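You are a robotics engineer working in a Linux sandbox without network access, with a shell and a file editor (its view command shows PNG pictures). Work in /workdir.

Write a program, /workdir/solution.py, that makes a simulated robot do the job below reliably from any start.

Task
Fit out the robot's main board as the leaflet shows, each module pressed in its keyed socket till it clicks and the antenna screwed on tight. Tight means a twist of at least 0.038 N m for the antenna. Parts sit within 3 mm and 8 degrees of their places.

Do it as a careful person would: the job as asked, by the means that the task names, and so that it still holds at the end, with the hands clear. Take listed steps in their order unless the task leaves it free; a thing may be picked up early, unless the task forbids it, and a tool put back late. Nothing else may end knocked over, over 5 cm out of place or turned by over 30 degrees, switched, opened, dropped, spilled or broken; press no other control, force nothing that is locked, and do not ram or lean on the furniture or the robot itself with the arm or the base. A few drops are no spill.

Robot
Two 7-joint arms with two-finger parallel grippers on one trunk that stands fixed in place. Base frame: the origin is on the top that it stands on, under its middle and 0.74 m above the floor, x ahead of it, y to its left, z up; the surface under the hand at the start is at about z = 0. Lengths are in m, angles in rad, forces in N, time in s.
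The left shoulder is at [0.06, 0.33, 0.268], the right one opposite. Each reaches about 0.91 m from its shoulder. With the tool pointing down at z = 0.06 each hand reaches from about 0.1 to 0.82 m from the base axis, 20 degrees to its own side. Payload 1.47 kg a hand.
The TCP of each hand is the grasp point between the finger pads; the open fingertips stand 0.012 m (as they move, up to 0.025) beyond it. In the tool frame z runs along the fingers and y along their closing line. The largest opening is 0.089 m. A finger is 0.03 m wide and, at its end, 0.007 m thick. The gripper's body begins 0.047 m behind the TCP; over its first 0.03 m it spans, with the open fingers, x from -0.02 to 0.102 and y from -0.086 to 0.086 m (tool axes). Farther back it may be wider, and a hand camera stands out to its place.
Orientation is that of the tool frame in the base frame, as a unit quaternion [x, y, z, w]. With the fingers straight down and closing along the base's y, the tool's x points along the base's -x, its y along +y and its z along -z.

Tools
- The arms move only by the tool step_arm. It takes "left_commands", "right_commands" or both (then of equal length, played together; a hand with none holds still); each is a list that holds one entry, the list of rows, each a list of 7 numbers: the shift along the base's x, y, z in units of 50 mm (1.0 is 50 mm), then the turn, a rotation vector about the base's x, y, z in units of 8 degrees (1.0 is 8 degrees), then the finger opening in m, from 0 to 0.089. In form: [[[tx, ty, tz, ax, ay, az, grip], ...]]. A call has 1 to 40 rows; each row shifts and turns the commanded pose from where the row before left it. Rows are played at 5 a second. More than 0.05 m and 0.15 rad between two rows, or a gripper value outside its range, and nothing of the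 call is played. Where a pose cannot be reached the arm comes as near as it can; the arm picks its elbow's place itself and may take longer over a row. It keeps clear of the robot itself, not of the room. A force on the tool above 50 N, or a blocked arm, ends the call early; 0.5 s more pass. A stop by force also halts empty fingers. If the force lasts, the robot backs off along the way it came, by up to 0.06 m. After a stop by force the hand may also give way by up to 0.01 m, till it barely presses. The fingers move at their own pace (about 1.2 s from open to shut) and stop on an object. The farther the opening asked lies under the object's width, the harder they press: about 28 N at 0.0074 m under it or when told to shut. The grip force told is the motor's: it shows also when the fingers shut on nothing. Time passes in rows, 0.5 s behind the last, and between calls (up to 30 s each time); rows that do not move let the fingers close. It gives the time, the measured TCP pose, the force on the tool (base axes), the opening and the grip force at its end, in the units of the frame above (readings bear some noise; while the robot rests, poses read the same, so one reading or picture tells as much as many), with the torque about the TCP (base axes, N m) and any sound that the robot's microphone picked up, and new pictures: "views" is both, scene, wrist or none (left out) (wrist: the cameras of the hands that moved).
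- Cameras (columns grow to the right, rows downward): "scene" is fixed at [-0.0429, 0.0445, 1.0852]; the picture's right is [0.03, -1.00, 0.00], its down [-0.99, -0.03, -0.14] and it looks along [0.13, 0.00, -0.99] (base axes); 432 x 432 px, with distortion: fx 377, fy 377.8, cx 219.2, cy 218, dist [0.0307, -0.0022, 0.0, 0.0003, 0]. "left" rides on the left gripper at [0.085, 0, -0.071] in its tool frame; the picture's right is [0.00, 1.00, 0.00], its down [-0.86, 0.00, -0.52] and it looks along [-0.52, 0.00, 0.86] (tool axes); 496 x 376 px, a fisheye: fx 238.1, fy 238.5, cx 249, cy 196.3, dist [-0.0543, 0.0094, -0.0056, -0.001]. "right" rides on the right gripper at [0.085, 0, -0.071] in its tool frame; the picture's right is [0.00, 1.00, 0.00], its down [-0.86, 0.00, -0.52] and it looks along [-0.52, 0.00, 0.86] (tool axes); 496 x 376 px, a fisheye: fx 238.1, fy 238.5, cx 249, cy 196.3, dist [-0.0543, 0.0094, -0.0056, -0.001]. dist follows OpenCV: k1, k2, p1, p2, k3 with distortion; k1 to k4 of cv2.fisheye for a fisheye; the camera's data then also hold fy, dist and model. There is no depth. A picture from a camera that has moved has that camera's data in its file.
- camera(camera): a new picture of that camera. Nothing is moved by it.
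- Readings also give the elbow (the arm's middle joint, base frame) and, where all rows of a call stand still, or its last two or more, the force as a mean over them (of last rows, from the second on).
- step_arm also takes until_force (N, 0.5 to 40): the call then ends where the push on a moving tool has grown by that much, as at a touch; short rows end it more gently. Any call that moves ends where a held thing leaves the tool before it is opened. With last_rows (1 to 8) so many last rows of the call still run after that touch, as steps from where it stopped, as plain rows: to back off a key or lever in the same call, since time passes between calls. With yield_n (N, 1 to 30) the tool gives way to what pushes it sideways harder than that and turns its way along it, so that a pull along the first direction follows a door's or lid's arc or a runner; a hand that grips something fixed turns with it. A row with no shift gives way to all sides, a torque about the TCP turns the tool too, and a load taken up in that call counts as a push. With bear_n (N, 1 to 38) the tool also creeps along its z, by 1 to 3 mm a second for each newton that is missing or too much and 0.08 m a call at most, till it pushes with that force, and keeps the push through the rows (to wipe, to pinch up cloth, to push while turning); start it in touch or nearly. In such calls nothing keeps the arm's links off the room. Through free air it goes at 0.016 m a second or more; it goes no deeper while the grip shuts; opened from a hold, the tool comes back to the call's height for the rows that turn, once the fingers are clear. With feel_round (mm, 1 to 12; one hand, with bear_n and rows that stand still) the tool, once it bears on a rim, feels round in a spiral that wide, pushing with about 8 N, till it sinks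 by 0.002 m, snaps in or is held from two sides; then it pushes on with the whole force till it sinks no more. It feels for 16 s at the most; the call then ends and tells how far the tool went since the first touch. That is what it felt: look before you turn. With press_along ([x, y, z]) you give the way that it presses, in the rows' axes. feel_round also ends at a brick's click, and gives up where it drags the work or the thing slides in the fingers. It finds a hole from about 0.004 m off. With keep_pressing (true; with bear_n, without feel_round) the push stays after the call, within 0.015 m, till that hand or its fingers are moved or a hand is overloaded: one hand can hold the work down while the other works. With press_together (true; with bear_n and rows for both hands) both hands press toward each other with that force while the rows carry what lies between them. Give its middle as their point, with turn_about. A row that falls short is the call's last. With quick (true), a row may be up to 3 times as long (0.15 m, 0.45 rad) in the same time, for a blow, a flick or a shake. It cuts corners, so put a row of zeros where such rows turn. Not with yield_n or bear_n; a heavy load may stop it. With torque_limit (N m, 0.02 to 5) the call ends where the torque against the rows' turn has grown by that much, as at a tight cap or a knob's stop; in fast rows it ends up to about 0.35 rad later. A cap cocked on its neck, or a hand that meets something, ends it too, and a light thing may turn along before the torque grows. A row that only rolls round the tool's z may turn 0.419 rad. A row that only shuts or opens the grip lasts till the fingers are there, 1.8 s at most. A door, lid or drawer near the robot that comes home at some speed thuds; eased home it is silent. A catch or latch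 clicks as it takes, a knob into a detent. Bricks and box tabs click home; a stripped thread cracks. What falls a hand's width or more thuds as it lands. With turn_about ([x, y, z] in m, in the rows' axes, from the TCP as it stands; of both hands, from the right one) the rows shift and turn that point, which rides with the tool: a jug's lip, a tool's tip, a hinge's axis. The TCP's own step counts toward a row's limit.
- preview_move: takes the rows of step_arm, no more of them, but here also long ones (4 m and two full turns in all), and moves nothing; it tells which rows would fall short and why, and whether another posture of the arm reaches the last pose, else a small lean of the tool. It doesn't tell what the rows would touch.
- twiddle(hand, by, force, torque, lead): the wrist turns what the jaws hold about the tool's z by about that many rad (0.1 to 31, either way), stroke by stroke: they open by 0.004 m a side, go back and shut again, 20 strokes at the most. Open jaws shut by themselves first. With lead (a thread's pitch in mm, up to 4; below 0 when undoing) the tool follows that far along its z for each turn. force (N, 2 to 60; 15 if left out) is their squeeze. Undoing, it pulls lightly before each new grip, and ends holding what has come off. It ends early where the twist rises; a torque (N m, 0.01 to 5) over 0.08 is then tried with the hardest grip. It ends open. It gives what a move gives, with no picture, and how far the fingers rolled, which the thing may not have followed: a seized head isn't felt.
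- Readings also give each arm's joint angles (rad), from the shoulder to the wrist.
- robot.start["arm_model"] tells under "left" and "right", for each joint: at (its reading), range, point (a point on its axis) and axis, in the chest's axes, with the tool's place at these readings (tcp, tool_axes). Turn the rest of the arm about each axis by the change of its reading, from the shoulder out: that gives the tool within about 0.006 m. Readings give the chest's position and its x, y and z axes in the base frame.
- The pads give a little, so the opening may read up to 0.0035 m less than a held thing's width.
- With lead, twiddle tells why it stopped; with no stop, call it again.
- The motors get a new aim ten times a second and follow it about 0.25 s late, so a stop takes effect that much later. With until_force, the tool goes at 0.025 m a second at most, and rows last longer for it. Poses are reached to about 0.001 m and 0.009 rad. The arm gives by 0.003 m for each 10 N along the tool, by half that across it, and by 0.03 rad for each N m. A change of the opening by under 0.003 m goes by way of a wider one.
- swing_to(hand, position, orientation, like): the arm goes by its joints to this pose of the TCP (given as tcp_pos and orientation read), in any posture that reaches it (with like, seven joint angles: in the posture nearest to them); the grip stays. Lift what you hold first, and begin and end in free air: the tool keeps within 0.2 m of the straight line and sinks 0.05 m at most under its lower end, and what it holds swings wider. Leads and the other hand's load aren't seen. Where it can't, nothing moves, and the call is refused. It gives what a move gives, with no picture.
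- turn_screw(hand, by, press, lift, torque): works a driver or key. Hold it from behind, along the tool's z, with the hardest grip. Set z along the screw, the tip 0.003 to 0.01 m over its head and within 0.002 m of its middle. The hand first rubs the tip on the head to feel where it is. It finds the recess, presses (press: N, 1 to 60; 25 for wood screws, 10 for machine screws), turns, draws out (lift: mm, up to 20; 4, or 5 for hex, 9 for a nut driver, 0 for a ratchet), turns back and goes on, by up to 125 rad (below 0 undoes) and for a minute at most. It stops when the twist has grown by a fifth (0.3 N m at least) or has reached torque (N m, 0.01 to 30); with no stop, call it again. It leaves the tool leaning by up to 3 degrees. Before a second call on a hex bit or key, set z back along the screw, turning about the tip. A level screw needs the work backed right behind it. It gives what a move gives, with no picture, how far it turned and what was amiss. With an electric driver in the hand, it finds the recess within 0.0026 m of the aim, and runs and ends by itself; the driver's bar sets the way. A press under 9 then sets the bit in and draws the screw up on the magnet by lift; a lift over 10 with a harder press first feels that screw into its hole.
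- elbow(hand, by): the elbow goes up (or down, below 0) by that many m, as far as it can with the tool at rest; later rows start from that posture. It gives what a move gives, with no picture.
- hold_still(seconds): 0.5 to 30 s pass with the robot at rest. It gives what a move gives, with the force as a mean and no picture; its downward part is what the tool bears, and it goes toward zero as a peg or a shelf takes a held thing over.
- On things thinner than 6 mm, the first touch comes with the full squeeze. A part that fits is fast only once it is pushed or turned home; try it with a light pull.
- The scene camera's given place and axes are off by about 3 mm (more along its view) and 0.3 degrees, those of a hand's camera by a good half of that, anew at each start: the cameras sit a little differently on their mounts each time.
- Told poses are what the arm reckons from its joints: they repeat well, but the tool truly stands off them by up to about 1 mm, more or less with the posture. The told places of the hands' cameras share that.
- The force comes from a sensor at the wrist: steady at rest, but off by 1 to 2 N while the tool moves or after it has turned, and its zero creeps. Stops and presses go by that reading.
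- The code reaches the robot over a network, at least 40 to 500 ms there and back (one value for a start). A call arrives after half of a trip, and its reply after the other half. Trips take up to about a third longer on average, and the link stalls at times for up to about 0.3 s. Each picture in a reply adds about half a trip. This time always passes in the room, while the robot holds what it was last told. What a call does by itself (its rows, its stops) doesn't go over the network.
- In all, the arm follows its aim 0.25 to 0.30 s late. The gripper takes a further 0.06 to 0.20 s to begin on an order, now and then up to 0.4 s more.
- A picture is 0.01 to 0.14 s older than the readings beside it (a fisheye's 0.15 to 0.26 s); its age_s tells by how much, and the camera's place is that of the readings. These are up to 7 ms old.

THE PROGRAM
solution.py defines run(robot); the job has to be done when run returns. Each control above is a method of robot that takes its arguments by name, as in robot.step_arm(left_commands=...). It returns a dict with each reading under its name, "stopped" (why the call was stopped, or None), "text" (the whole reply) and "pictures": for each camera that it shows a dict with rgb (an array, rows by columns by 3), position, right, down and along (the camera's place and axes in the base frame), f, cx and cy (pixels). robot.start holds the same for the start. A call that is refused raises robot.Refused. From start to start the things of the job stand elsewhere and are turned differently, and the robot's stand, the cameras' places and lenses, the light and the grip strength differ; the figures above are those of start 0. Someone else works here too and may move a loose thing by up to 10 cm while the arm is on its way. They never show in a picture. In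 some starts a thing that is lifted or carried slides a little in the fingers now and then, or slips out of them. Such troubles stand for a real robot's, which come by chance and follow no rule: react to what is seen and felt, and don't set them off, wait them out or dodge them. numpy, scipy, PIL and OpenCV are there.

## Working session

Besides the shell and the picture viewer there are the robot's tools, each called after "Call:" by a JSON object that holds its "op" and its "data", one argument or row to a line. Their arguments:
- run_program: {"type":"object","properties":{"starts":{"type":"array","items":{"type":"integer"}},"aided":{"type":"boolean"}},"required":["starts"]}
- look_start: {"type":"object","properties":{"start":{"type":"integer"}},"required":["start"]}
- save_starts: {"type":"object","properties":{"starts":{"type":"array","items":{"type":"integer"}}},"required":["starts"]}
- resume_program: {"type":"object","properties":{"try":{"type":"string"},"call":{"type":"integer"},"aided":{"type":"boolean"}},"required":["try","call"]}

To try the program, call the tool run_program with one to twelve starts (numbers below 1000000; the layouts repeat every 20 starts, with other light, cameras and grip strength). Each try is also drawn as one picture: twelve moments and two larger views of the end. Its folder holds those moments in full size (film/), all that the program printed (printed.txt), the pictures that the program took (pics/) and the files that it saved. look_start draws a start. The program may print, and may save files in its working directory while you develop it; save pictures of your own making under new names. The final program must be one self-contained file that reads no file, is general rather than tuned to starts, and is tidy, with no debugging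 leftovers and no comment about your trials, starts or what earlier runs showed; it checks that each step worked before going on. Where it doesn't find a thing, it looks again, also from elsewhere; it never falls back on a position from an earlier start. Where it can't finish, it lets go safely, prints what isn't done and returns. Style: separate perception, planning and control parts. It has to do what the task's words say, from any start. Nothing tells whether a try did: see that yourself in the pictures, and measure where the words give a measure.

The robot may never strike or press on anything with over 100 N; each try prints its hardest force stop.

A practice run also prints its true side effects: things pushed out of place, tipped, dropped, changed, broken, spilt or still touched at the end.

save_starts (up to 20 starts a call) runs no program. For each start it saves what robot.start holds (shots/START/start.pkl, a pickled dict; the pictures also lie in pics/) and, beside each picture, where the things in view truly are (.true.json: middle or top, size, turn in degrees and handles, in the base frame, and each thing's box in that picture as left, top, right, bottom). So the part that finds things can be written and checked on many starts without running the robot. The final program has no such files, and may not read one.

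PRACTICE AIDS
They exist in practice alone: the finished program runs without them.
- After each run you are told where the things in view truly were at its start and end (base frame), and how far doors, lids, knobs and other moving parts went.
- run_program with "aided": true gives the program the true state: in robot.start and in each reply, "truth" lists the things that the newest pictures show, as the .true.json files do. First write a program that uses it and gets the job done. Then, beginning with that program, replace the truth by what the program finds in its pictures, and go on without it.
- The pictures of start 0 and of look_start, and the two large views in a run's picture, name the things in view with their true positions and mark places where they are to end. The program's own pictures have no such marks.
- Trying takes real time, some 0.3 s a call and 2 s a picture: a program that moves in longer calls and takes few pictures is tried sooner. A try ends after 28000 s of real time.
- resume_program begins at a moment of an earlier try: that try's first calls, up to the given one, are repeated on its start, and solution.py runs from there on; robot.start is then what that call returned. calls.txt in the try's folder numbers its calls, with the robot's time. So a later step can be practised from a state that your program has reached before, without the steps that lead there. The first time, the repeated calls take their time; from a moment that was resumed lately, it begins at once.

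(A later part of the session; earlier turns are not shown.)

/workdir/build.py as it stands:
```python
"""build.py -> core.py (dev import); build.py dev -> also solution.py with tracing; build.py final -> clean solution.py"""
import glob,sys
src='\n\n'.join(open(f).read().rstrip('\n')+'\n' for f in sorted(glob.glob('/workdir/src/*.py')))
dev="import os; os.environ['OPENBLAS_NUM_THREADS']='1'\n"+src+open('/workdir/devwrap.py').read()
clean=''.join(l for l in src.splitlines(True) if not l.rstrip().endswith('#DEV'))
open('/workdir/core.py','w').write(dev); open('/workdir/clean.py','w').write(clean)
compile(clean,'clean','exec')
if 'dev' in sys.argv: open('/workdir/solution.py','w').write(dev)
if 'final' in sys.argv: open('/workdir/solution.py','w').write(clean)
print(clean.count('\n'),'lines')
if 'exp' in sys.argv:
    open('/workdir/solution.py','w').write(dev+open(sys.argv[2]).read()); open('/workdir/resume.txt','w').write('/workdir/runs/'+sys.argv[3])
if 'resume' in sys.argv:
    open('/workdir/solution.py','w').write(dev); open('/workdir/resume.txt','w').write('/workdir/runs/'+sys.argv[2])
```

View /workdir/v/a.png

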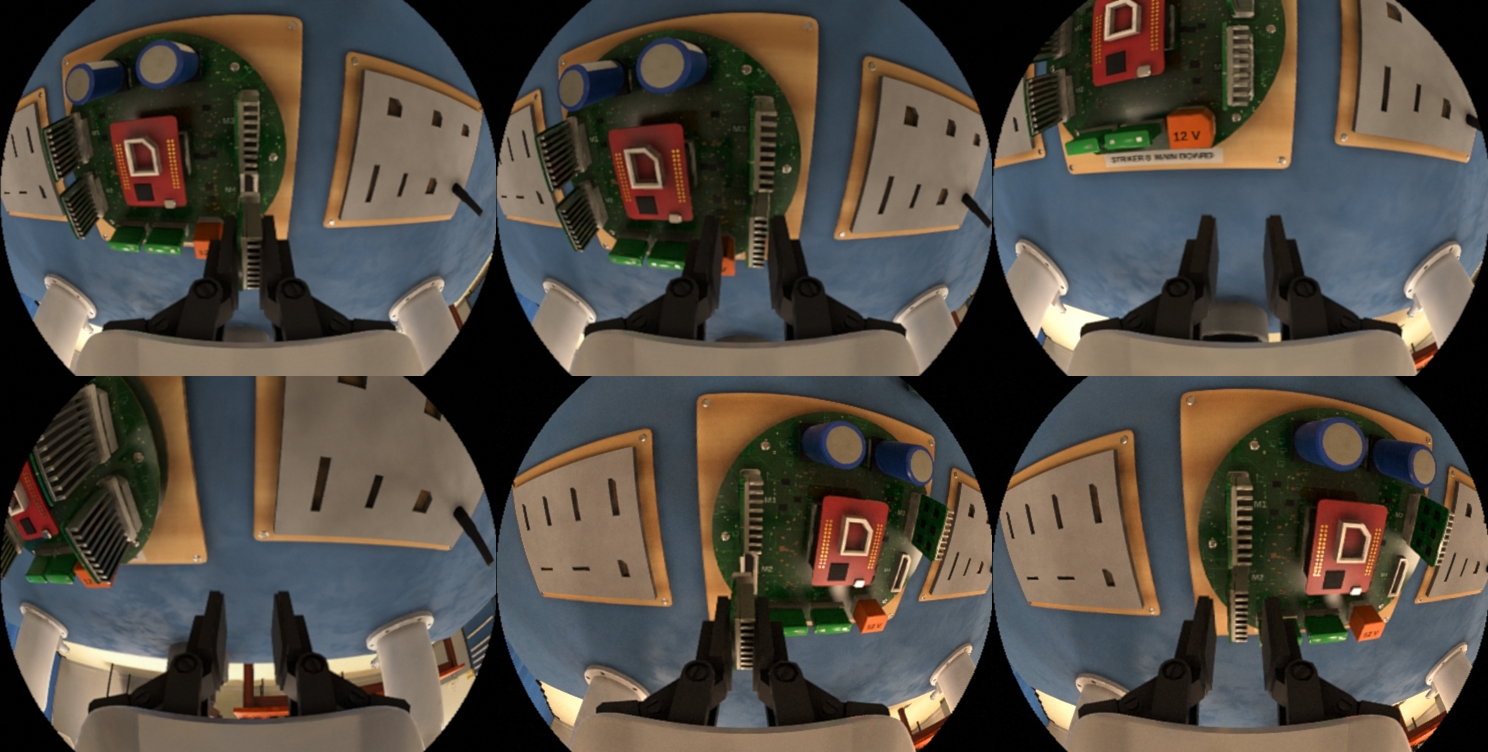

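```bash
cd /workdir; wc -l src/*.py devwrap.py build.py; ls runs | tail -20
```

```text
    20 src/00_head.py
   181 src/10_geometry.py
   420 src/20_models.py
    88 src/25_world.py
    46 src/28_colours.py
   153 src/30_camera.py
   174 src/32_fitting.py
   160 src/34_finding.py
    51 src/36_tracking.py
   211 src/50_motion_planning.py
   268 src/55_grasp_planning.py
   155 src/70_arm.py
   104 src/75_rig.py
   124 src/78_scout.py
   191 src/80_handler.py
   159 src/90_job.py
    79 devwrap.py
    14 build.py
  2598 total
014_start2
015_start2
016_start1
016_start10
016_start11
016_start15
016_start2
016_start5
016_start6
016_start7
017_start12
017_start9
018_start9
019_start9
020_start9
021_start9
022_start12
022_start15
022_start6
022_start9
```

```bash
cd /workdir; cat src/00_head.py src/10_geometry.py src/20_models.py src/25_world.py
```

```text
"""Fit out the main board: twelve modules pressed into their sockets, then the antenna screwed on.

The file has five parts: geometry, models (what the things look like), perception (where they
are), planning (how to get at them) and control (doing it, and checking that it is done).
Lengths are in metres and angles in radians, except in the model tables, which are in mm.
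"""
import copy
import functools
import heapq
import itertools
import math
import re
from dataclasses import dataclass, field

import cv2
import numpy as np
from scipy import ndimage
from scipy.spatial import ConvexHull

cv2.setNumThreads(1)
# ======================================================================================
# Geometry
# ======================================================================================

MM = 1e-3
DEG = math.pi / 180
X, Y, Z = np.eye(3)
POINTING_DOWN = np.diag([-1.0, 1.0, -1.0])


def norm(v):
    return math.sqrt(v @ v)


def unit(v):
    v = np.asarray(v, float)
    return v / (np.linalg.norm(v, axis=-1, keepdims=True) + 1e-12)


def wrap(angle):
    return (angle + math.pi) % (2 * math.pi) - math.pi


def rotation(vector):
    return cv2.Rodrigues(np.asarray(vector, float))[0]


def rotation_vector(R):
    sine = np.array([R[2, 1] - R[1, 2], R[0, 2] - R[2, 0], R[1, 0] - R[0, 1]]) / 2
    angle = math.atan2(norm(sine), (np.trace(R) - 1) / 2)
    if angle > 3.0:
        return cv2.Rodrigues(R)[0].ravel()
    return unit(sine) * angle


def swing(a, b):
    """The shortest turn, as a rotation vector, that takes direction a to direction b."""
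    axis = np.cross(a, b)
    if norm(axis) < 1e-9:
        return np.zeros(3) if a @ b > 0 else unit(np.cross(a, X if abs(a[0]) < 0.9 else Y)) * math.pi
    return unit(axis) * math.atan2(norm(axis), a @ b)


def angle_between(a, b):
    return math.acos(np.clip(unit(a) @ unit(b), -1, 1))


class Pose:
    """A rigid motion. Call it on points; chain poses with @."""

    def __init__(self, R=None, p=(0, 0, 0)):
        self.R = np.eye(3) if R is None else np.asarray(R, float)
        self.p = np.asarray(p, float)

    @staticmethod
    def flat(x, y, yaw, z=0.0):
        return Pose(rotation(Z * yaw), (x, y, z))

    @staticmethod
    def from_reading(position, quaternion):
        q = unit(quaternion)
        return Pose(rotation(unit(q[:3]) * 2 * math.atan2(norm(q[:3]), q[3])), position)

    def __call__(self, points):
        return np.asarray(points) @ self.R.T + self.p

    def __matmul__(self, other):
        return Pose(self.R @ other.R, self(other.p))

    @property
    def inverse(self):
        return Pose(self.R.T, -self.p @ self.R)

    @property
    def yaw(self):
        return math.atan2(self.R[1, 0] - self.R[0, 1], self.R[0, 0] + self.R[1, 1])

    @property
    def quaternion(self):
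        vector = rotation_vector(self.R)
        return np.r_[unit(vector) * math.sin(norm(vector) / 2), math.cos(norm(vector) / 2)]

    def shifted(self, shift):
        return Pose(self.R, self.p + shift)

    def turned(self, vector, about):
        R = rotation(vector)
        return Pose(R @ self.R, about + R @ (self.p - about))

    def angle_to(self, other):
        return norm(rotation_vector(other.R @ self.R.T))


def tool_rotation(yaw, lean=(0, 0, 0)):
    """The tool turned by yaw about the vertical, then leant by a level rotation vector."""
    return rotation(lean) @ rotation(Z * yaw) @ POINTING_DOWN


def yaw_and_lean(R):
    lean = swing(-Z, R[:, 2])
    return Pose(rotation(-lean) @ R @ POINTING_DOWN).yaw, lean


class Block:
    """An obstacle: a box whose edges along its z are rounded, up to a full cylinder."""

    def __init__(self, pose, half, rounding=0.0):
        self.pose, self.half, self.rounding = pose, np.asarray(half, float), rounding

    @staticmethod
    def between(low, high, rounding=0.0):
        low, high = np.array(low) * MM, np.array(high) * MM
        return Block(Pose(p=(low + high) / 2), (high - low) / 2, rounding * MM)

    @staticmethod
    def rod(a, b, radius):
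        a, b = np.asarray(a, float), np.asarray(b, float)
        pose = Pose(rotation(swing(Z, unit(b - a))), (a + b) / 2)
        return Block(pose, (radius, radius, norm(b - a) / 2), radius)

    def placed(self, pose):
        return Block(pose @ self.pose, self.half, self.rounding)


class Obstacles:
    """Many blocks, stacked so that distances to all of them come at once."""

    def __init__(self, blocks):
        self.blocks = list(blocks)
        self.R = np.array([block.pose.R for block in self.blocks])
        self.p = np.array([block.pose.p for block in self.blocks])[:, None]
        self.half = np.array([block.half for block in self.blocks])[:, None]
        self.rounding = np.array([block.rounding for block in self.blocks])[:, None]

    def distances(self, points, which=slice(None)):
        """Signed distances, by block and point."""
        over = np.abs((np.reshape(points, (-1, 3)) - self.p[which]) @ self.R[which]) - self.half[which]
        rounding = self.rounding[which]
        x, y, z = over[..., 0] + rounding, over[..., 1] + rounding, over[..., 2]
        side = np.hypot(np.maximum(x, 0), np.maximum(y, 0)) + np.minimum(np.maximum(x, y), 0) - rounding
        return np.hypot(np.maximum(side, 0), np.maximum(z, 0)) + np.minimum(np.maximum(side, z), 0)


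class Body:
    """A moving body in collision checks: groups of small spheres, each (centres, radius)."""

    def __init__(self, groups):
        self.groups = [(np.reshape(points, (-1, 3)), radius) for points, radius in groups]
        self.middles = np.array([points.mean(axis=0) for points, _ in self.groups])
        self.reaches = np.array([np.linalg.norm(points - middle, axis=1).max() + radius
                                 for (points, radius), middle in zip(self.groups, self.middles)])

    @staticmethod
    def box(low, high, spacing, radius=0.0):
        """Spheres on the surface of a box given in mm."""
        low, high = np.array(low, float) + radius, np.array(high, float) - radius
        axes = [np.linspace(a, b, math.ceil(abs(b - a) / spacing) + 1) for a, b in zip(low, high)]
        points = np.array(list(itertools.product(*axes)))
        outer = (np.isclose(points, low) | np.isclose(points, high)).any(axis=1)
        return Body([(points[outer] * MM, radius * MM)])

    def __add__(self, other):
        return Body(self.groups + other.groups)

    def placed(self, pose):
        return Body([(pose(points), radius) for points, radius in self.groups])

    def clearance(self, obstacles, pose=Pose(), enough=0.05, hopeless=-np.inf):
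        """The smallest gap to any obstacle, capped at `enough`. Gives up once it is under `hopeless`."""
        bounds = obstacles.distances(pose(self.middles)) - self.reaches
        gap = enough
        for group in np.argsort(bounds.min(axis=0)):
            near = np.flatnonzero(bounds[:, group] < gap)
            if not len(near) or gap < hopeless:
                break
            points, radius = self.groups[group]
            gap = min(gap, float(obstacles.distances(pose(points), near).min()) - radius)
        return gap

    def clears(self, obstacles, pose, gap):
        return self.clearance(obstacles, pose, gap, gap) >= gap
# ======================================================================================
# Models: the shapes of the modules, the bench, the leaflet and the hand
# ======================================================================================

(MAT, WOOD, FOAM, BOARD, PAPER, WHITE, BLACK, GREEN, LIME, ORANGE, PURPLE, RED, BLUE, METAL, FINS,
 GOLD, LABEL, PRINT, FINGER, UNKNOWN) = range(20)


def rectangle(width, length, cut=0.0, at=(0, 0)):
    """A counter-clockwise outline; `cut` takes off the (+x, +y) corner, which is the key."""
    x, y = width / 2, length / 2
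    corner = [(x, y - cut), (x - cut, y)] if cut else [(x, y)]
    return np.array([(-x, -y), (x, -y), *corner, (-x, y)]) + at


def disc(radius, sides=24, at=(0, 0), arc=None):
    angles = np.linspace(*arc, sides) if arc else np.arange(sides) * 2 * math.pi / sides
    return radius * np.c_[np.cos(angles), np.sin(angles)] + at


def grown(outline, by):
    """The outline with every side moved outward by the same distance."""
    along = unit(np.roll(outline, -1, axis=0) - outline)
    out = np.c_[along[:, 1], -along[:, 0]]
    before = np.roll(out, 1, axis=0)
    return outline + by * (out + before) / (1 + (out * before).sum(axis=1, keepdims=True))


class Prism:
    """A convex outline drawn out from z = low to high (mm), with the colour of its faces."""

    def __init__(self, outline, low, high, colour, top=None, pose=None):
        outline, count = np.array(outline, float), len(outline)
        self.corners = (pose or Pose())(np.vstack([np.c_[outline, [z] * count] for z in (low, high)]) * MM)
        ring = list(range(count))
        self.faces = [[i, (i + 1) % count, (i + 1) % count + count, i + count] for i in ring]
        self.faces += [ring[::-1], [i + count for i in ring]]
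        self.colours = np.array([colour] * (count + 1) + [colour if top is None else top])
        a, b, c = (self.corners[[face[i] for face in self.faces]] for i in range(3))
        self.normals = unit(np.cross(b - a, c - b) / MM ** 2)
        self.offsets = (self.normals * a).sum(axis=1)
        self.middle = self.corners.mean(axis=0)
        self.reach = np.linalg.norm(self.corners - self.middle, axis=1).max()
        self.edges = [(i, (i + 1) % count, i, count) for i in ring]
        self.edges += [(i + count, (i + 1) % count + count, i, count + 1) for i in ring]
        self.edges += [(i, i + count, i, (i - 1) % count) for i in ring]

    def shifted(self, shift):
        moved = copy.copy(self)
        moved.corners, moved.middle = self.corners + shift, self.middle + shift
        moved.offsets = self.offsets + self.normals @ shift
        return moved

    def holds(self, points):
        return (points @ self.normals.T < self.offsets).all(axis=1)

    def cast(self, origin, rays):
        """For each ray the distance at which it enters (inf if it misses) and the face there."""
        slopes = rays @ self.normals.T
        slopes[slopes == 0] = 1e-12
        reached = (self.offsets - self.normals @ origin) / slopes
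        entering = np.where(slopes < 0, reached, -np.inf)
        face = entering.argmax(axis=1)
        depth = entering[np.arange(len(rays)), face]
        hit = (depth > 0) & (depth < np.where(slopes > 0, reached, np.inf).min(axis=1))
        return np.where(hit, depth, np.inf), face


def rays_near(origin, rays, middle, reach):
    """The indices of the rays that pass through a sphere."""
    way = middle - origin
    if norm(way) <= reach:
        return np.arange(len(rays))
    return np.flatnonzero(rays @ way > math.sqrt(way @ way - reach ** 2))


def spread_directions(count):
    z = 1 - (2 * np.arange(count) + 1) / count
    angles = np.arange(count) * math.pi * (3 - math.sqrt(5))
    return np.c_[np.sqrt(1 - z * z) * np.cos(angles), np.sqrt(1 - z * z) * np.sin(angles), z]


OUTLOOKS = spread_directions(160)


class Shape:
    """A rigid thing made of prisms."""

    def __init__(self, prisms):
        self.prisms = prisms
        self.corners = np.vstack([prism.corners for prism in prisms])
        self.middle = (self.corners.min(axis=0) + self.corners.max(axis=0)) / 2
        self.reach = np.linalg.norm(self.corners - self.middle, axis=1).max()

    def cast(self, origin, rays):
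        """Depth, colour and face normal where each ray first meets the shape."""
        depth, colour, normal = np.full(len(rays), np.inf), np.full(len(rays), UNKNOWN), np.zeros((len(rays), 3))
        near = rays_near(origin, rays, self.middle, self.reach)
        near_rays = rays[near]
        for prism in self.prisms if len(near) else ():
            chosen = rays_near(origin, near_rays, prism.middle, prism.reach)
            if len(chosen):
                found, face = prism.cast(origin, near_rays[chosen])
                first = found < depth[near[chosen]]
                chosen, face = near[chosen[first]], face[first]
                depth[chosen], colour[chosen], normal[chosen] = found[first], prism.colours[face], prism.normals[face]
        return depth, colour, normal

    def edges(self):
        """Both ends of every edge, and the normals of the two faces that meet in it."""
        return np.array([(p.corners[a], p.corners[b], p.normals[f], p.normals[g])
                         for p in self.prisms for a, b, f, g in p.edges])

    @functools.lru_cache(maxsize=None)
    def skin(self, spacing):
        """Points spread evenly on the outside: places, normals, colours and the area of each."""
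        found = []
        for prism in self.prisms:
            for face, normal, colour in zip(prism.faces, prism.normals, prism.colours):
                corners = prism.corners[face]
                axes = np.array([unit(corners[1] - corners[0]), unit(np.cross(normal, corners[1] - corners[0]))])
                flat = (corners - corners[0]) @ axes.T
                low, size = flat.min(axis=0), np.ptp(flat, axis=0)
                counts = np.maximum(1, np.round(size / spacing)).astype(int)
                cells = (np.indices(counts).reshape(2, -1).T + 0.5) / counts
                points = corners[0] + (low + cells * size) @ axes
                keep = prism.holds(points - 0.01 * MM * normal)
                for other in self.prisms:
                    keep &= ~other.holds(points + 0.1 * MM * normal)
                found += [(*point, *normal, colour, np.prod(size / counts)) for point in points[keep]]
        found = np.array(found)
        return found[:, :3], found[:, 3:6], found[:, 6].astype(int), found[:, 7]

    @functools.lru_cache(maxsize=None)
    def exposure(self, spacing):
        """For each of the OUTLOOKS, which skin points the shape itself does not hide."""
        points = self.skin(spacing)[0]
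        eyes = self.middle + OUTLOOKS * 6 * self.reach
        return np.array([self.cast(eye, unit(points - eye))[0] > np.linalg.norm(points - eye, axis=1) - 0.2 * MM
                         for eye in eyes])


def shape_of(blocks):
    """Blocks as something to see, of no known colour."""
    return Shape([Prism(disc(b.half[0] / MM * 1.03, 12) if b.rounding else rectangle(*2 * b.half[:2] / MM),
                        -b.half[2] / MM, b.half[2] / MM, UNKNOWN, pose=b.pose) for b in blocks])


def socket_walls(plug, at, low, high):
    inner, outer = grown(plug, 0.3) + at, grown(plug, 2.8) + at
    return [Prism([inner[i - 1], outer[i - 1], outer[i], inner[i]], low, high, WHITE) for i in range(len(plug))]


@dataclass(eq=False)
class Grip:
    """A box (mm) in the thing's frame, turned by `turn`, that the pads can squeeze along `axis`."""
    axis: int
    low: tuple
    high: tuple
    turn: float = 0.0
    seats: bool = True

    @property
    def width(self):
        return (self.high[self.axis] - self.low[self.axis]) * MM
< truncated lines 368-424 >
...on in its frame that is down."""
        hull, downs = ConvexHull(self.hull), [-Z]
        for *normal, offset in hull.equations:
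            normal = np.array(normal)
            foot = self.centre_of_mass - (normal @ self.centre_of_mass + offset) * normal
            supported = (hull.equations[:, :3] @ foot + hull.equations[:, 3] < 1e-6).all()
            if supported and all(angle_between(normal, down) > 4 * DEG for down in downs):
                downs.append(normal)
        return downs

    def rests_firmly(self, down):
        """Whether it falls back to that rest when tipped by some degrees."""
        def height(tip):
            return ((self.hull - self.centre_of_mass) @ rotation(tip) @ down).max()

        return all(height(axis * 10 * DEG) > height(axis * 9 * DEG) for axis in unit(np.cross(down, OUTLOOKS[::7])))

    def resting(self, down, x, y, yaw):
        """Its pose on the mat with that direction down and its middle over (x, y)."""
        R = rotation(Z * yaw) @ rotation(swing(down, -Z))
        middle = R @ self.shape.middle
        return Pose(R, (x - middle[0], y - middle[1], -(self.hull @ R[2]).min()))


def quarter_turns(axis, height=0.0):
    return tuple(Pose().turned(axis * angle * DEG, Z * height * MM) for angle in (90, 180, 270))


PLUG_LENGTH = 6 * MM
GYRO_PLUG = rectangle(8, 16, 4)
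LONG_PLUG, SHORT_PLUG = rectangle(4, 36), rectangle(4, 24)
RELAY_PLUG = rectangle(16, 12, 5)
FUSE_PLUG = rectangle(24, 2.2)
CAPACITOR_PLUG = rectangle(14, 14, 5)
DRIVER_PLUG = rectangle(6, 30, 3)
RADIO_PLUG = rectangle(14, 18, 5)

GYRO = Kind(
    'gyro module',
    Shape([Prism(GYRO_PLUG, 0, 6, BLACK), Prism(rectangle(16, 22, 3.5), 6, 14, WHITE),
           Prism(rectangle(16, 22, 3.5), 14, 15.6, PURPLE), Prism(rectangle(5, 5, at=(0, -2)), 15.6, 16.2, BLACK)]),
    blocks=[Block.between((-8, -11, 0), (8, 11, 16.2))],
    grips=[Grip(0, (-8, -11, 6), (8, 7.5, 15.6)), Grip(1, (-8, -11, 6), (4.5, 11, 15.6)),
           Grip(2, (-4, -8, 0), (4, 8, 16), seats=False)],
    seats=[(0, 4, 27)], marks=(PURPLE, WHITE))

PROCESSOR = Kind(
    'processor board',
    Shape([Prism(LONG_PLUG + (-18, 0), 0, 6, BLACK), Prism(SHORT_PLUG + (18, 0), 0, 6, BLACK),
           Prism(rectangle(8, 40, at=(-18, 0)), 6, 18, BLACK), Prism(rectangle(8, 28, at=(18, 0)), 6, 18, BLACK),
           Prism(rectangle(46, 60), 18, 20, RED), *socket_walls(RADIO_PLUG, (0, 8), 20, 26),
           Prism(rectangle(12, 12, at=(-6, -19)), 20, 21.5, BLACK),
           Prism(rectangle(8, 5, at=(12, -27)), 20, 23, METAL)]),
    blocks=[Block.between((-23, -30, 18), (23, 30, 26)), Block.between((-22, -20, 0), (22, 20, 18))],
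    grips=[Grip(0, (-23, -30, 18), (23, 30, 20)), Grip(1, (-23, -30, 18), (23, 30, 20))],
    seats=[(0, 4, 27)], marks=(RED,))

RELAY = Kind(
    'relay',
    Shape([Prism(RELAY_PLUG, 0, 6, BLACK), Prism(rectangle(22, 18, 4), 6, 28, ORANGE),
           Prism(rectangle(6.2, 4.6, at=(-4.7, -2.1)), 27, 28.1, PRINT),
           Prism([(3.2, -4.4), (4.6, -4.4), (6.2, 0.2), (1.6, 0.2)], 27, 28.1, PRINT)]),
    blocks=[Block.between((-11, -9, 0), (11, 9, 28))],
    grips=[Grip(0, (-11, -9, 6), (11, 5, 28)), Grip(1, (-11, -9, 6), (7, 9, 28)),
           Grip(2, (-8, -6, 0), (8, 6, 28), seats=False)],
    seats=[(36, -58, 27)], marks=(ORANGE,), lookalikes=quarter_turns(Z) + quarter_turns(Y, 17))

FUSE = Kind(
    'fuse',
    Shape([Prism(rectangle(8.5, 2.2, at=(x, 0)), 0, 6, METAL) for x in (-7.75, 7.75)]
          + [Prism(rectangle(3, 3, at=(x, 0)), 27, 28.1, METAL) for x in (-9, 9)]
          + [Prism(rectangle(7, 2.2), 2, 6, LIME), Prism(rectangle(29, 8), 6, 28, LIME)]),
    blocks=[Block.between((-14.5, -4, 0), (14.5, 4, 28))],
    grips=[Grip(1, (-14.5, -4, 6), (14.5, 4, 28)), Grip(0, (-14.5, -4, 6), (14.5, 4, 28), seats=False)],
    seats=[(-36, -60, 27), (0, -60, 27)], marks=(LIME,), stands=False,
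    twins=(Pose(), Pose.flat(0, 0, math.pi)), lookalikes=quarter_turns(Y, 17))

CAPACITOR = Kind(
    'capacitor',
    Shape([Prism(CAPACITOR_PLUG, 0, 6, BLACK), Prism(rectangle(24, 24, 5), 6, 9, BLACK),
           Prism(disc(11.3), 9, 45.8, BLUE), Prism(disc(9), 45.8, 46, METAL),
           Prism(disc(11.5, 4, arc=(25 * DEG, 65 * DEG)), 15, 44, WHITE)]),
    blocks=[Block.between((-12, -12, 0), (12, 12, 9)), Block.between((-11.5, -11.5, 9), (11.5, 11.5, 46), 11.5)],
    grips=[Grip(0, (-11.3, -1, 9), (11.3, 1, 46), turn=angle * DEG) for angle in range(0, 180, 15)],
    seats=[(-24, 64, 27), (24, 64, 27)], marks=(BLUE,), lookalikes=quarter_turns(Z))

DRIVER = Kind(
    'driver card',
    Shape([Prism(DRIVER_PLUG, 0, 6, BLACK), Prism(rectangle(11, 40), 6, 10.5, WHITE),
           Prism(rectangle(1.6, 40, at=(-4.2, 0)), 10.5, 41.6, GREEN),
           Prism(rectangle(8.9, 37.4, at=(1.05, 0)), 12, 41.5, FINS)]
          + [Prism(rectangle(1, 6, at=(-5.5, y)), z - 2.5, z + 2.5, BLACK) for y in (-12, 0, 12) for z in (21, 33)]),
    blocks=[Block.between((-6, -20, 0), (5.5, 20, 41.6))],
    grips=[Grip(0, (-5.7, -19, 12), (5.5, 19, 41.5)), Grip(1, (-5, -20, 12), (5.5, 20, 41.5), seats=False)],
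    seats=[(x, y, 27) for x in (-64, 64) for y in (25, -25)], marks=(GREEN, FINS),
    lookalikes=quarter_turns(X, 24))

RADIO = Kind(
    'radio module',
    Shape([Prism(RADIO_PLUG, 0, 6, BLACK), Prism(rectangle(22, 28, 4), 6, 9, GREEN),
           Prism(rectangle(21.4, 27.4, 4), 9, 18, METAL), Prism(disc(3.1, 12), 18, 26, GOLD),
           Prism(rectangle(17, 5.4, at=(0, -9.3)), 17, 18.1, LABEL)]),
    blocks=[Block.between((-11, -14, 0), (11, 14, 18)), Block.between((-3.5, -3.5, 18), (3.5, 3.5, 26), 3.5)],
    grips=[Grip(0, (-11, -14, 6), (11, 10, 18)), Grip(1, (-11, -14, 6), (7, 14, 18))],
    seats=[(0, 12, 47)], marks=(METAL, GREEN, GOLD, LABEL))

ANTENNA = Kind(
    'antenna',
    Shape([Prism(disc(6.5, 16), 0, 14, BLACK), Prism(disc(4.3, 12), 14, 35, BLACK),
           Prism(disc(3.7, 12), 35, 55, BLACK)]),
    blocks=[Block.between((-6.5, -6.5, 0), (6.5, 6.5, 55), 6.5)],
    grips=[Grip(0, (-6.5, -1, 0), (6.5, 1, 14), turn=angle * DEG) for angle in range(0, 180, 30)],
    seats=[(0, 12, 67)], marks=(BLACK,),
    twins=tuple(Pose.flat(0, 0, angle * DEG) for angle in range(0, 360, 30)), lookalikes=())

# The leaflet's order of work.
STEPS = (GYRO, PROCESSOR, RELAY, FUSE, CAPACITOR, DRIVER, RADIO, ANTENNA)

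# The bench is the main board on its base plate with a tray on either side. Its frame has the
# origin on the mat under the board's middle, y toward the capacitor sockets.
ANTENNA_PIN = np.array([299, -28, 11]) * MM
SOCKETS = ([(LONG_PLUG, (-18, 4)), (SHORT_PLUG, (18, 4))]
           + [(plug, seat[:2]) for plug, kind in ((GYRO_PLUG, GYRO), (RELAY_PLUG, RELAY), (FUSE_PLUG, FUSE),
                                                  (CAPACITOR_PLUG, CAPACITOR), (DRIVER_PLUG, DRIVER))
              for seat in kind.seats])
MAIN_PLATES = [Prism(rectangle(200, 200), 0, 8, WOOD), Prism(disc(90, 36, arc=(-60 * DEG, 240 * DEG)), 24, 26, BOARD)]
PLATES = Shape(MAIN_PLATES + [Prism(rectangle(200, 160, at=(x, 0)), 0, 4, WOOD) for x in (-235, 235)]
               + [Prism(rectangle(176, 136, at=(x, 0)), 4, 10, FOAM) for x in (-235, 235)])
SOCKET_RIMS = Shape([wall for plug, at in SOCKETS for wall in socket_walls(plug, at, 26, 33)]
                    + [Prism(grown(plug, 0.3) + at, 26, 27, BLACK) for plug, at in SOCKETS])
BENCH = Shape(PLATES.prisms + SOCKET_RIMS.prisms)
BENCH_BLOCKS = ([Block.between((-100, -100, -10), (100, 100, 8)), Block.between((-90, -90, 0), (90, 90, 27), 90)]
                + [Block.between((x - 100, -80, -10), (x + 100, 80, 4)) for x in (-235, 235)]
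                + [Block.between((x - 88, -68, -10), (x + 88, 68, 10)) for x in (-235, 235)]
                + [Block.between((*(plug.min(axis=0) + at - 3), 20), (*(plug.max(axis=0) + at + 3), 33))
                   for plug, at in SOCKETS])

# The leaflet leans back on a stand. Its origin is the middle of its foot edge, y points behind it.
LEAFLET_HEIGHT = 0.27
LEAFLET_SLOPE = Pose(rotation(X * 59.5 * DEG), (0, 0, 0.006))
LEAFLET = Shape([Prism(rectangle(420, 297, at=(0, 148.5)), -1, 0, PAPER, pose=LEAFLET_SLOPE)])
LEAFLET_ON_MAT = Shape(LEAFLET.prisms + [Prism(rectangle(660, 60, at=(0, -38)), -1, 0, MAT)]
                       + [Prism(rectangle(115, 140, at=(x, 66)), -1, 0, MAT) for x in (-272, 272)])
LEAFLET_BLOCK = Block.between((-215, -15, -200), (215, 305, 5)).placed(LEAFLET_SLOPE)

# The table top and the robot's own fixed parts: the camera pole and the feet of the two arms.
TABLE_BLOCK = Block.between((-2000, -2000, -100), (2000, 2000, 0))
POLE_BLOCKS = [Block.between((-52, -52, 0), (52, 52, 60), 52), Block.between((-36, -36, 0), (36, 36, 100), 36),
               Block.between((-115, -32, 80), (82, 32, 135)), Block.between((-20, -20, 0), (20, 20, 1000), 20)]
ARM_FOOT_BLOCKS = [Block.between((-66, -66, 0), (66, 66, 14), 66), Block.between((-53, -53, 0), (53, 53, 330), 53),
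                   Block.between((-92, -35, 0), (0, 35, 65))]

# The hand, in the tool frame.
WIDEST_OPENING = 0.089
PAD_HALF_WIDTH = 15 * MM
PAD_LENGTH = 34 * MM
CAMERA_TILT = 31.15 * DEG
CAMERA_MOUNT = Pose(rotation(-Y * CAMERA_TILT) @ rotation(Z * 90 * DEG), (0.085, 0, -0.071))
PALM = (Body.box((-22, -55, -110), (32, 55, -46), 14, 9)
        + Body.box((-40, -50, -152), (40, 50, -100), 20, 14)
        + Body.box((-59, -22, -120), (-25, 22, -80), 14, 8)
        + Body.box((-20, -15, -15), (20, 15, 15), 9, 6).placed(Pose(rotation(-Y * CAMERA_TILT), (0.0905, 0, -0.082)))
        + Body([([(x * MM, 0, (x / 2 - 135) * MM) for x in range(30, 90, 12)], 14 * MM),
                ([(0, 0, -z * MM) for z in range(165, 280, 22)], 50 * MM)]))


def fingertip(opening):
    """How far beyond the TCP the fingertips stand: the fingers swing on an arc."""
    return -0.0299 + math.sqrt(0.055 ** 2 - (opening / 2 - 0.009) ** 2)


@functools.lru_cache(maxsize=None)
def hand_body_mm(opening):
    gap, tip = opening / 2, fingertip(opening * MM) / MM
    finger = (Body.box((-15, gap, tip - 12), (15, gap + 7, tip), 4)
              + Body.box((-15, gap, tip - 38), (15, gap + 7, tip - 12), 6)
              + Body.box((-9, gap + 4, tip - 40), (9, gap + 14, tip - 11), 6, 2)
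              + Body.box((-16, gap + 2, tip - 54), (16, gap + 24, tip - 36), 8, 5)
              + Body.box((-13, gap + 14, tip - 68), (13, gap + 36, tip - 48), 8, 5)
              + Body.box((-11, gap + 30, tip - 95), (11, min(gap + 52, 88), tip - 62), 10, 6))
    return finger + finger.placed(Pose(rotation(Z * math.pi))) + PALM


def hand_body(opening):
    return hand_body_mm(round(opening / MM))


@functools.lru_cache(maxsize=None)
def finger_shapes(opening, margin=0):
    """The two finger plates as the camera sees them, and a cover for the rest of the hand."""
    gap, tip = opening / 2 / MM + 0.65, fingertip(opening) / MM - 1.1
    plates, cover = [], [Prism(rectangle(58, 118, at=(4, 0)), -110, -45, UNKNOWN)]
    for side in (1, -1):
        plates.append(Prism(grown(rectangle(30, 7, at=(0, side * (gap + 3.5))), margin), tip - 37, tip + margin, FINGER))
        cover += [Prism(rectangle(width, far - near, at=(0, side * (gap + (near + far) / 2))), tip - back, tip - front,
                        UNKNOWN) for width, near, far, front, back in
                  ((22, 5, 15, 9, 40), (34, 0, 28, 33, 60), (30, -4, 42, 46, 70), (26, 0, 56, 58, 95))]
    return Shape(plates), Shape(cover)
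@dataclass(eq=False)
class Part:
    """One thing to fit, and what is known of it. `views` are those taken since it last moved."""
    kind: Kind
    pose: Pose
    views: list = field(default_factory=list)
    doubt: float = 2 * MM
    lead: float = 0.0
    seat: int | None = None
    suspect: bool = False
    false_alarms: int = 0
    failures: int = 0

    @property
    def middle(self):
        return self.pose(self.kind.shape.middle)

    @property
    def blocks(self):
        blocks = [block.placed(self.pose) for block in self.kind.blocks]
        return [Block(b.pose, b.half + self.doubt, b.rounding + self.doubt) for b in blocks]


@dataclass(eq=False)
class World:
    """All that has been found so far."""
    arms: list
    table: Shape | None = None
    bench: Pose | None = None
    leaflet: Pose | None = None
    parts: list = field(default_factory=list)
    hazards: list = field(default_factory=list)

    def seat_pose(self, kind, seat):
        return self.bench @ Pose(p=np.array(kind.seats[seat]) * MM)

    def free_seats(self, kind):
        taken = {part.seat for part in self.parts if part.kind is kind}
        return [seat for seat in range(len(kind.seats)) if seat not in taken]

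    def missing(self):
        """The kinds of which not all have been found."""
        return [kind for kind in STEPS if sum(part.kind is kind for part in self.parts) < len(kind.seats)]

    def loose(self, kind=None):
        return [part for part in self.parts if part.seat is None and kind in (None, part.kind)]

    def seated(self):
        return [part for part in self.parts if part.seat is not None]

    def robot_blocks(self):
        return POLE_BLOCKS + [block.placed(Pose(p=arm.foot)) for arm in self.arms for block in ARM_FOOT_BLOCKS]

    def robot_shape(self):
        return shape_of(self.robot_blocks())

    def things(self, without=()):
        """Everything known that a camera may see, as (shape, pose) pairs."""
        fixed = [(self.table, Pose()), (self.robot_shape, Pose()), (BENCH, self.bench), (LEAFLET, self.leaflet)]
        parts = [(part.kind.shape, part.pose) for part in self.parts if part not in without]
        return [(shape, pose) for shape, pose in fixed + parts if shape and pose and shape not in without]

    def supports(self):
        """What a loose part may rest on."""
        return [TABLE_BLOCK] + [block.placed(self.bench) for block in BENCH_BLOCKS if self.bench]

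    def height_at(self, spot):
        """The height of the mat or the bench at a spot."""
        supports = Obstacles(self.supports())
        above = np.c_[np.tile(spot[:2], (len(supports.p), 1)), supports.p[:, 0, 2]]
        return (supports.p + supports.half)[np.diag(supports.distances(above)) < 0, 0, 2].max()

    def part_blocks(self, without=()):
        return [block for part in self.parts if part not in without for block in part.blocks]

    def furniture(self):
        """The robot's fixed parts and the leaflet. Till that is found, the hands keep above its height."""
        return self.robot_blocks() + [LEAFLET_BLOCK.placed(self.leaflet) if self.leaflet
                                      else TABLE_BLOCK.placed(Pose(p=Z * LEAFLET_HEIGHT))]

    def blocks(self, without=()):
        """Everything known that stands in a hand's way."""
        return self.supports() + self.furniture() + self.hazards + self.part_blocks(without)

    def obstacles(self, arm, without=()):
        """What an arm has to keep clear of, once the other one has gone aside."""
        return Obstacles(self.blocks(without) + self.arms[arm is self.arms[0]].parked_blocks)
```

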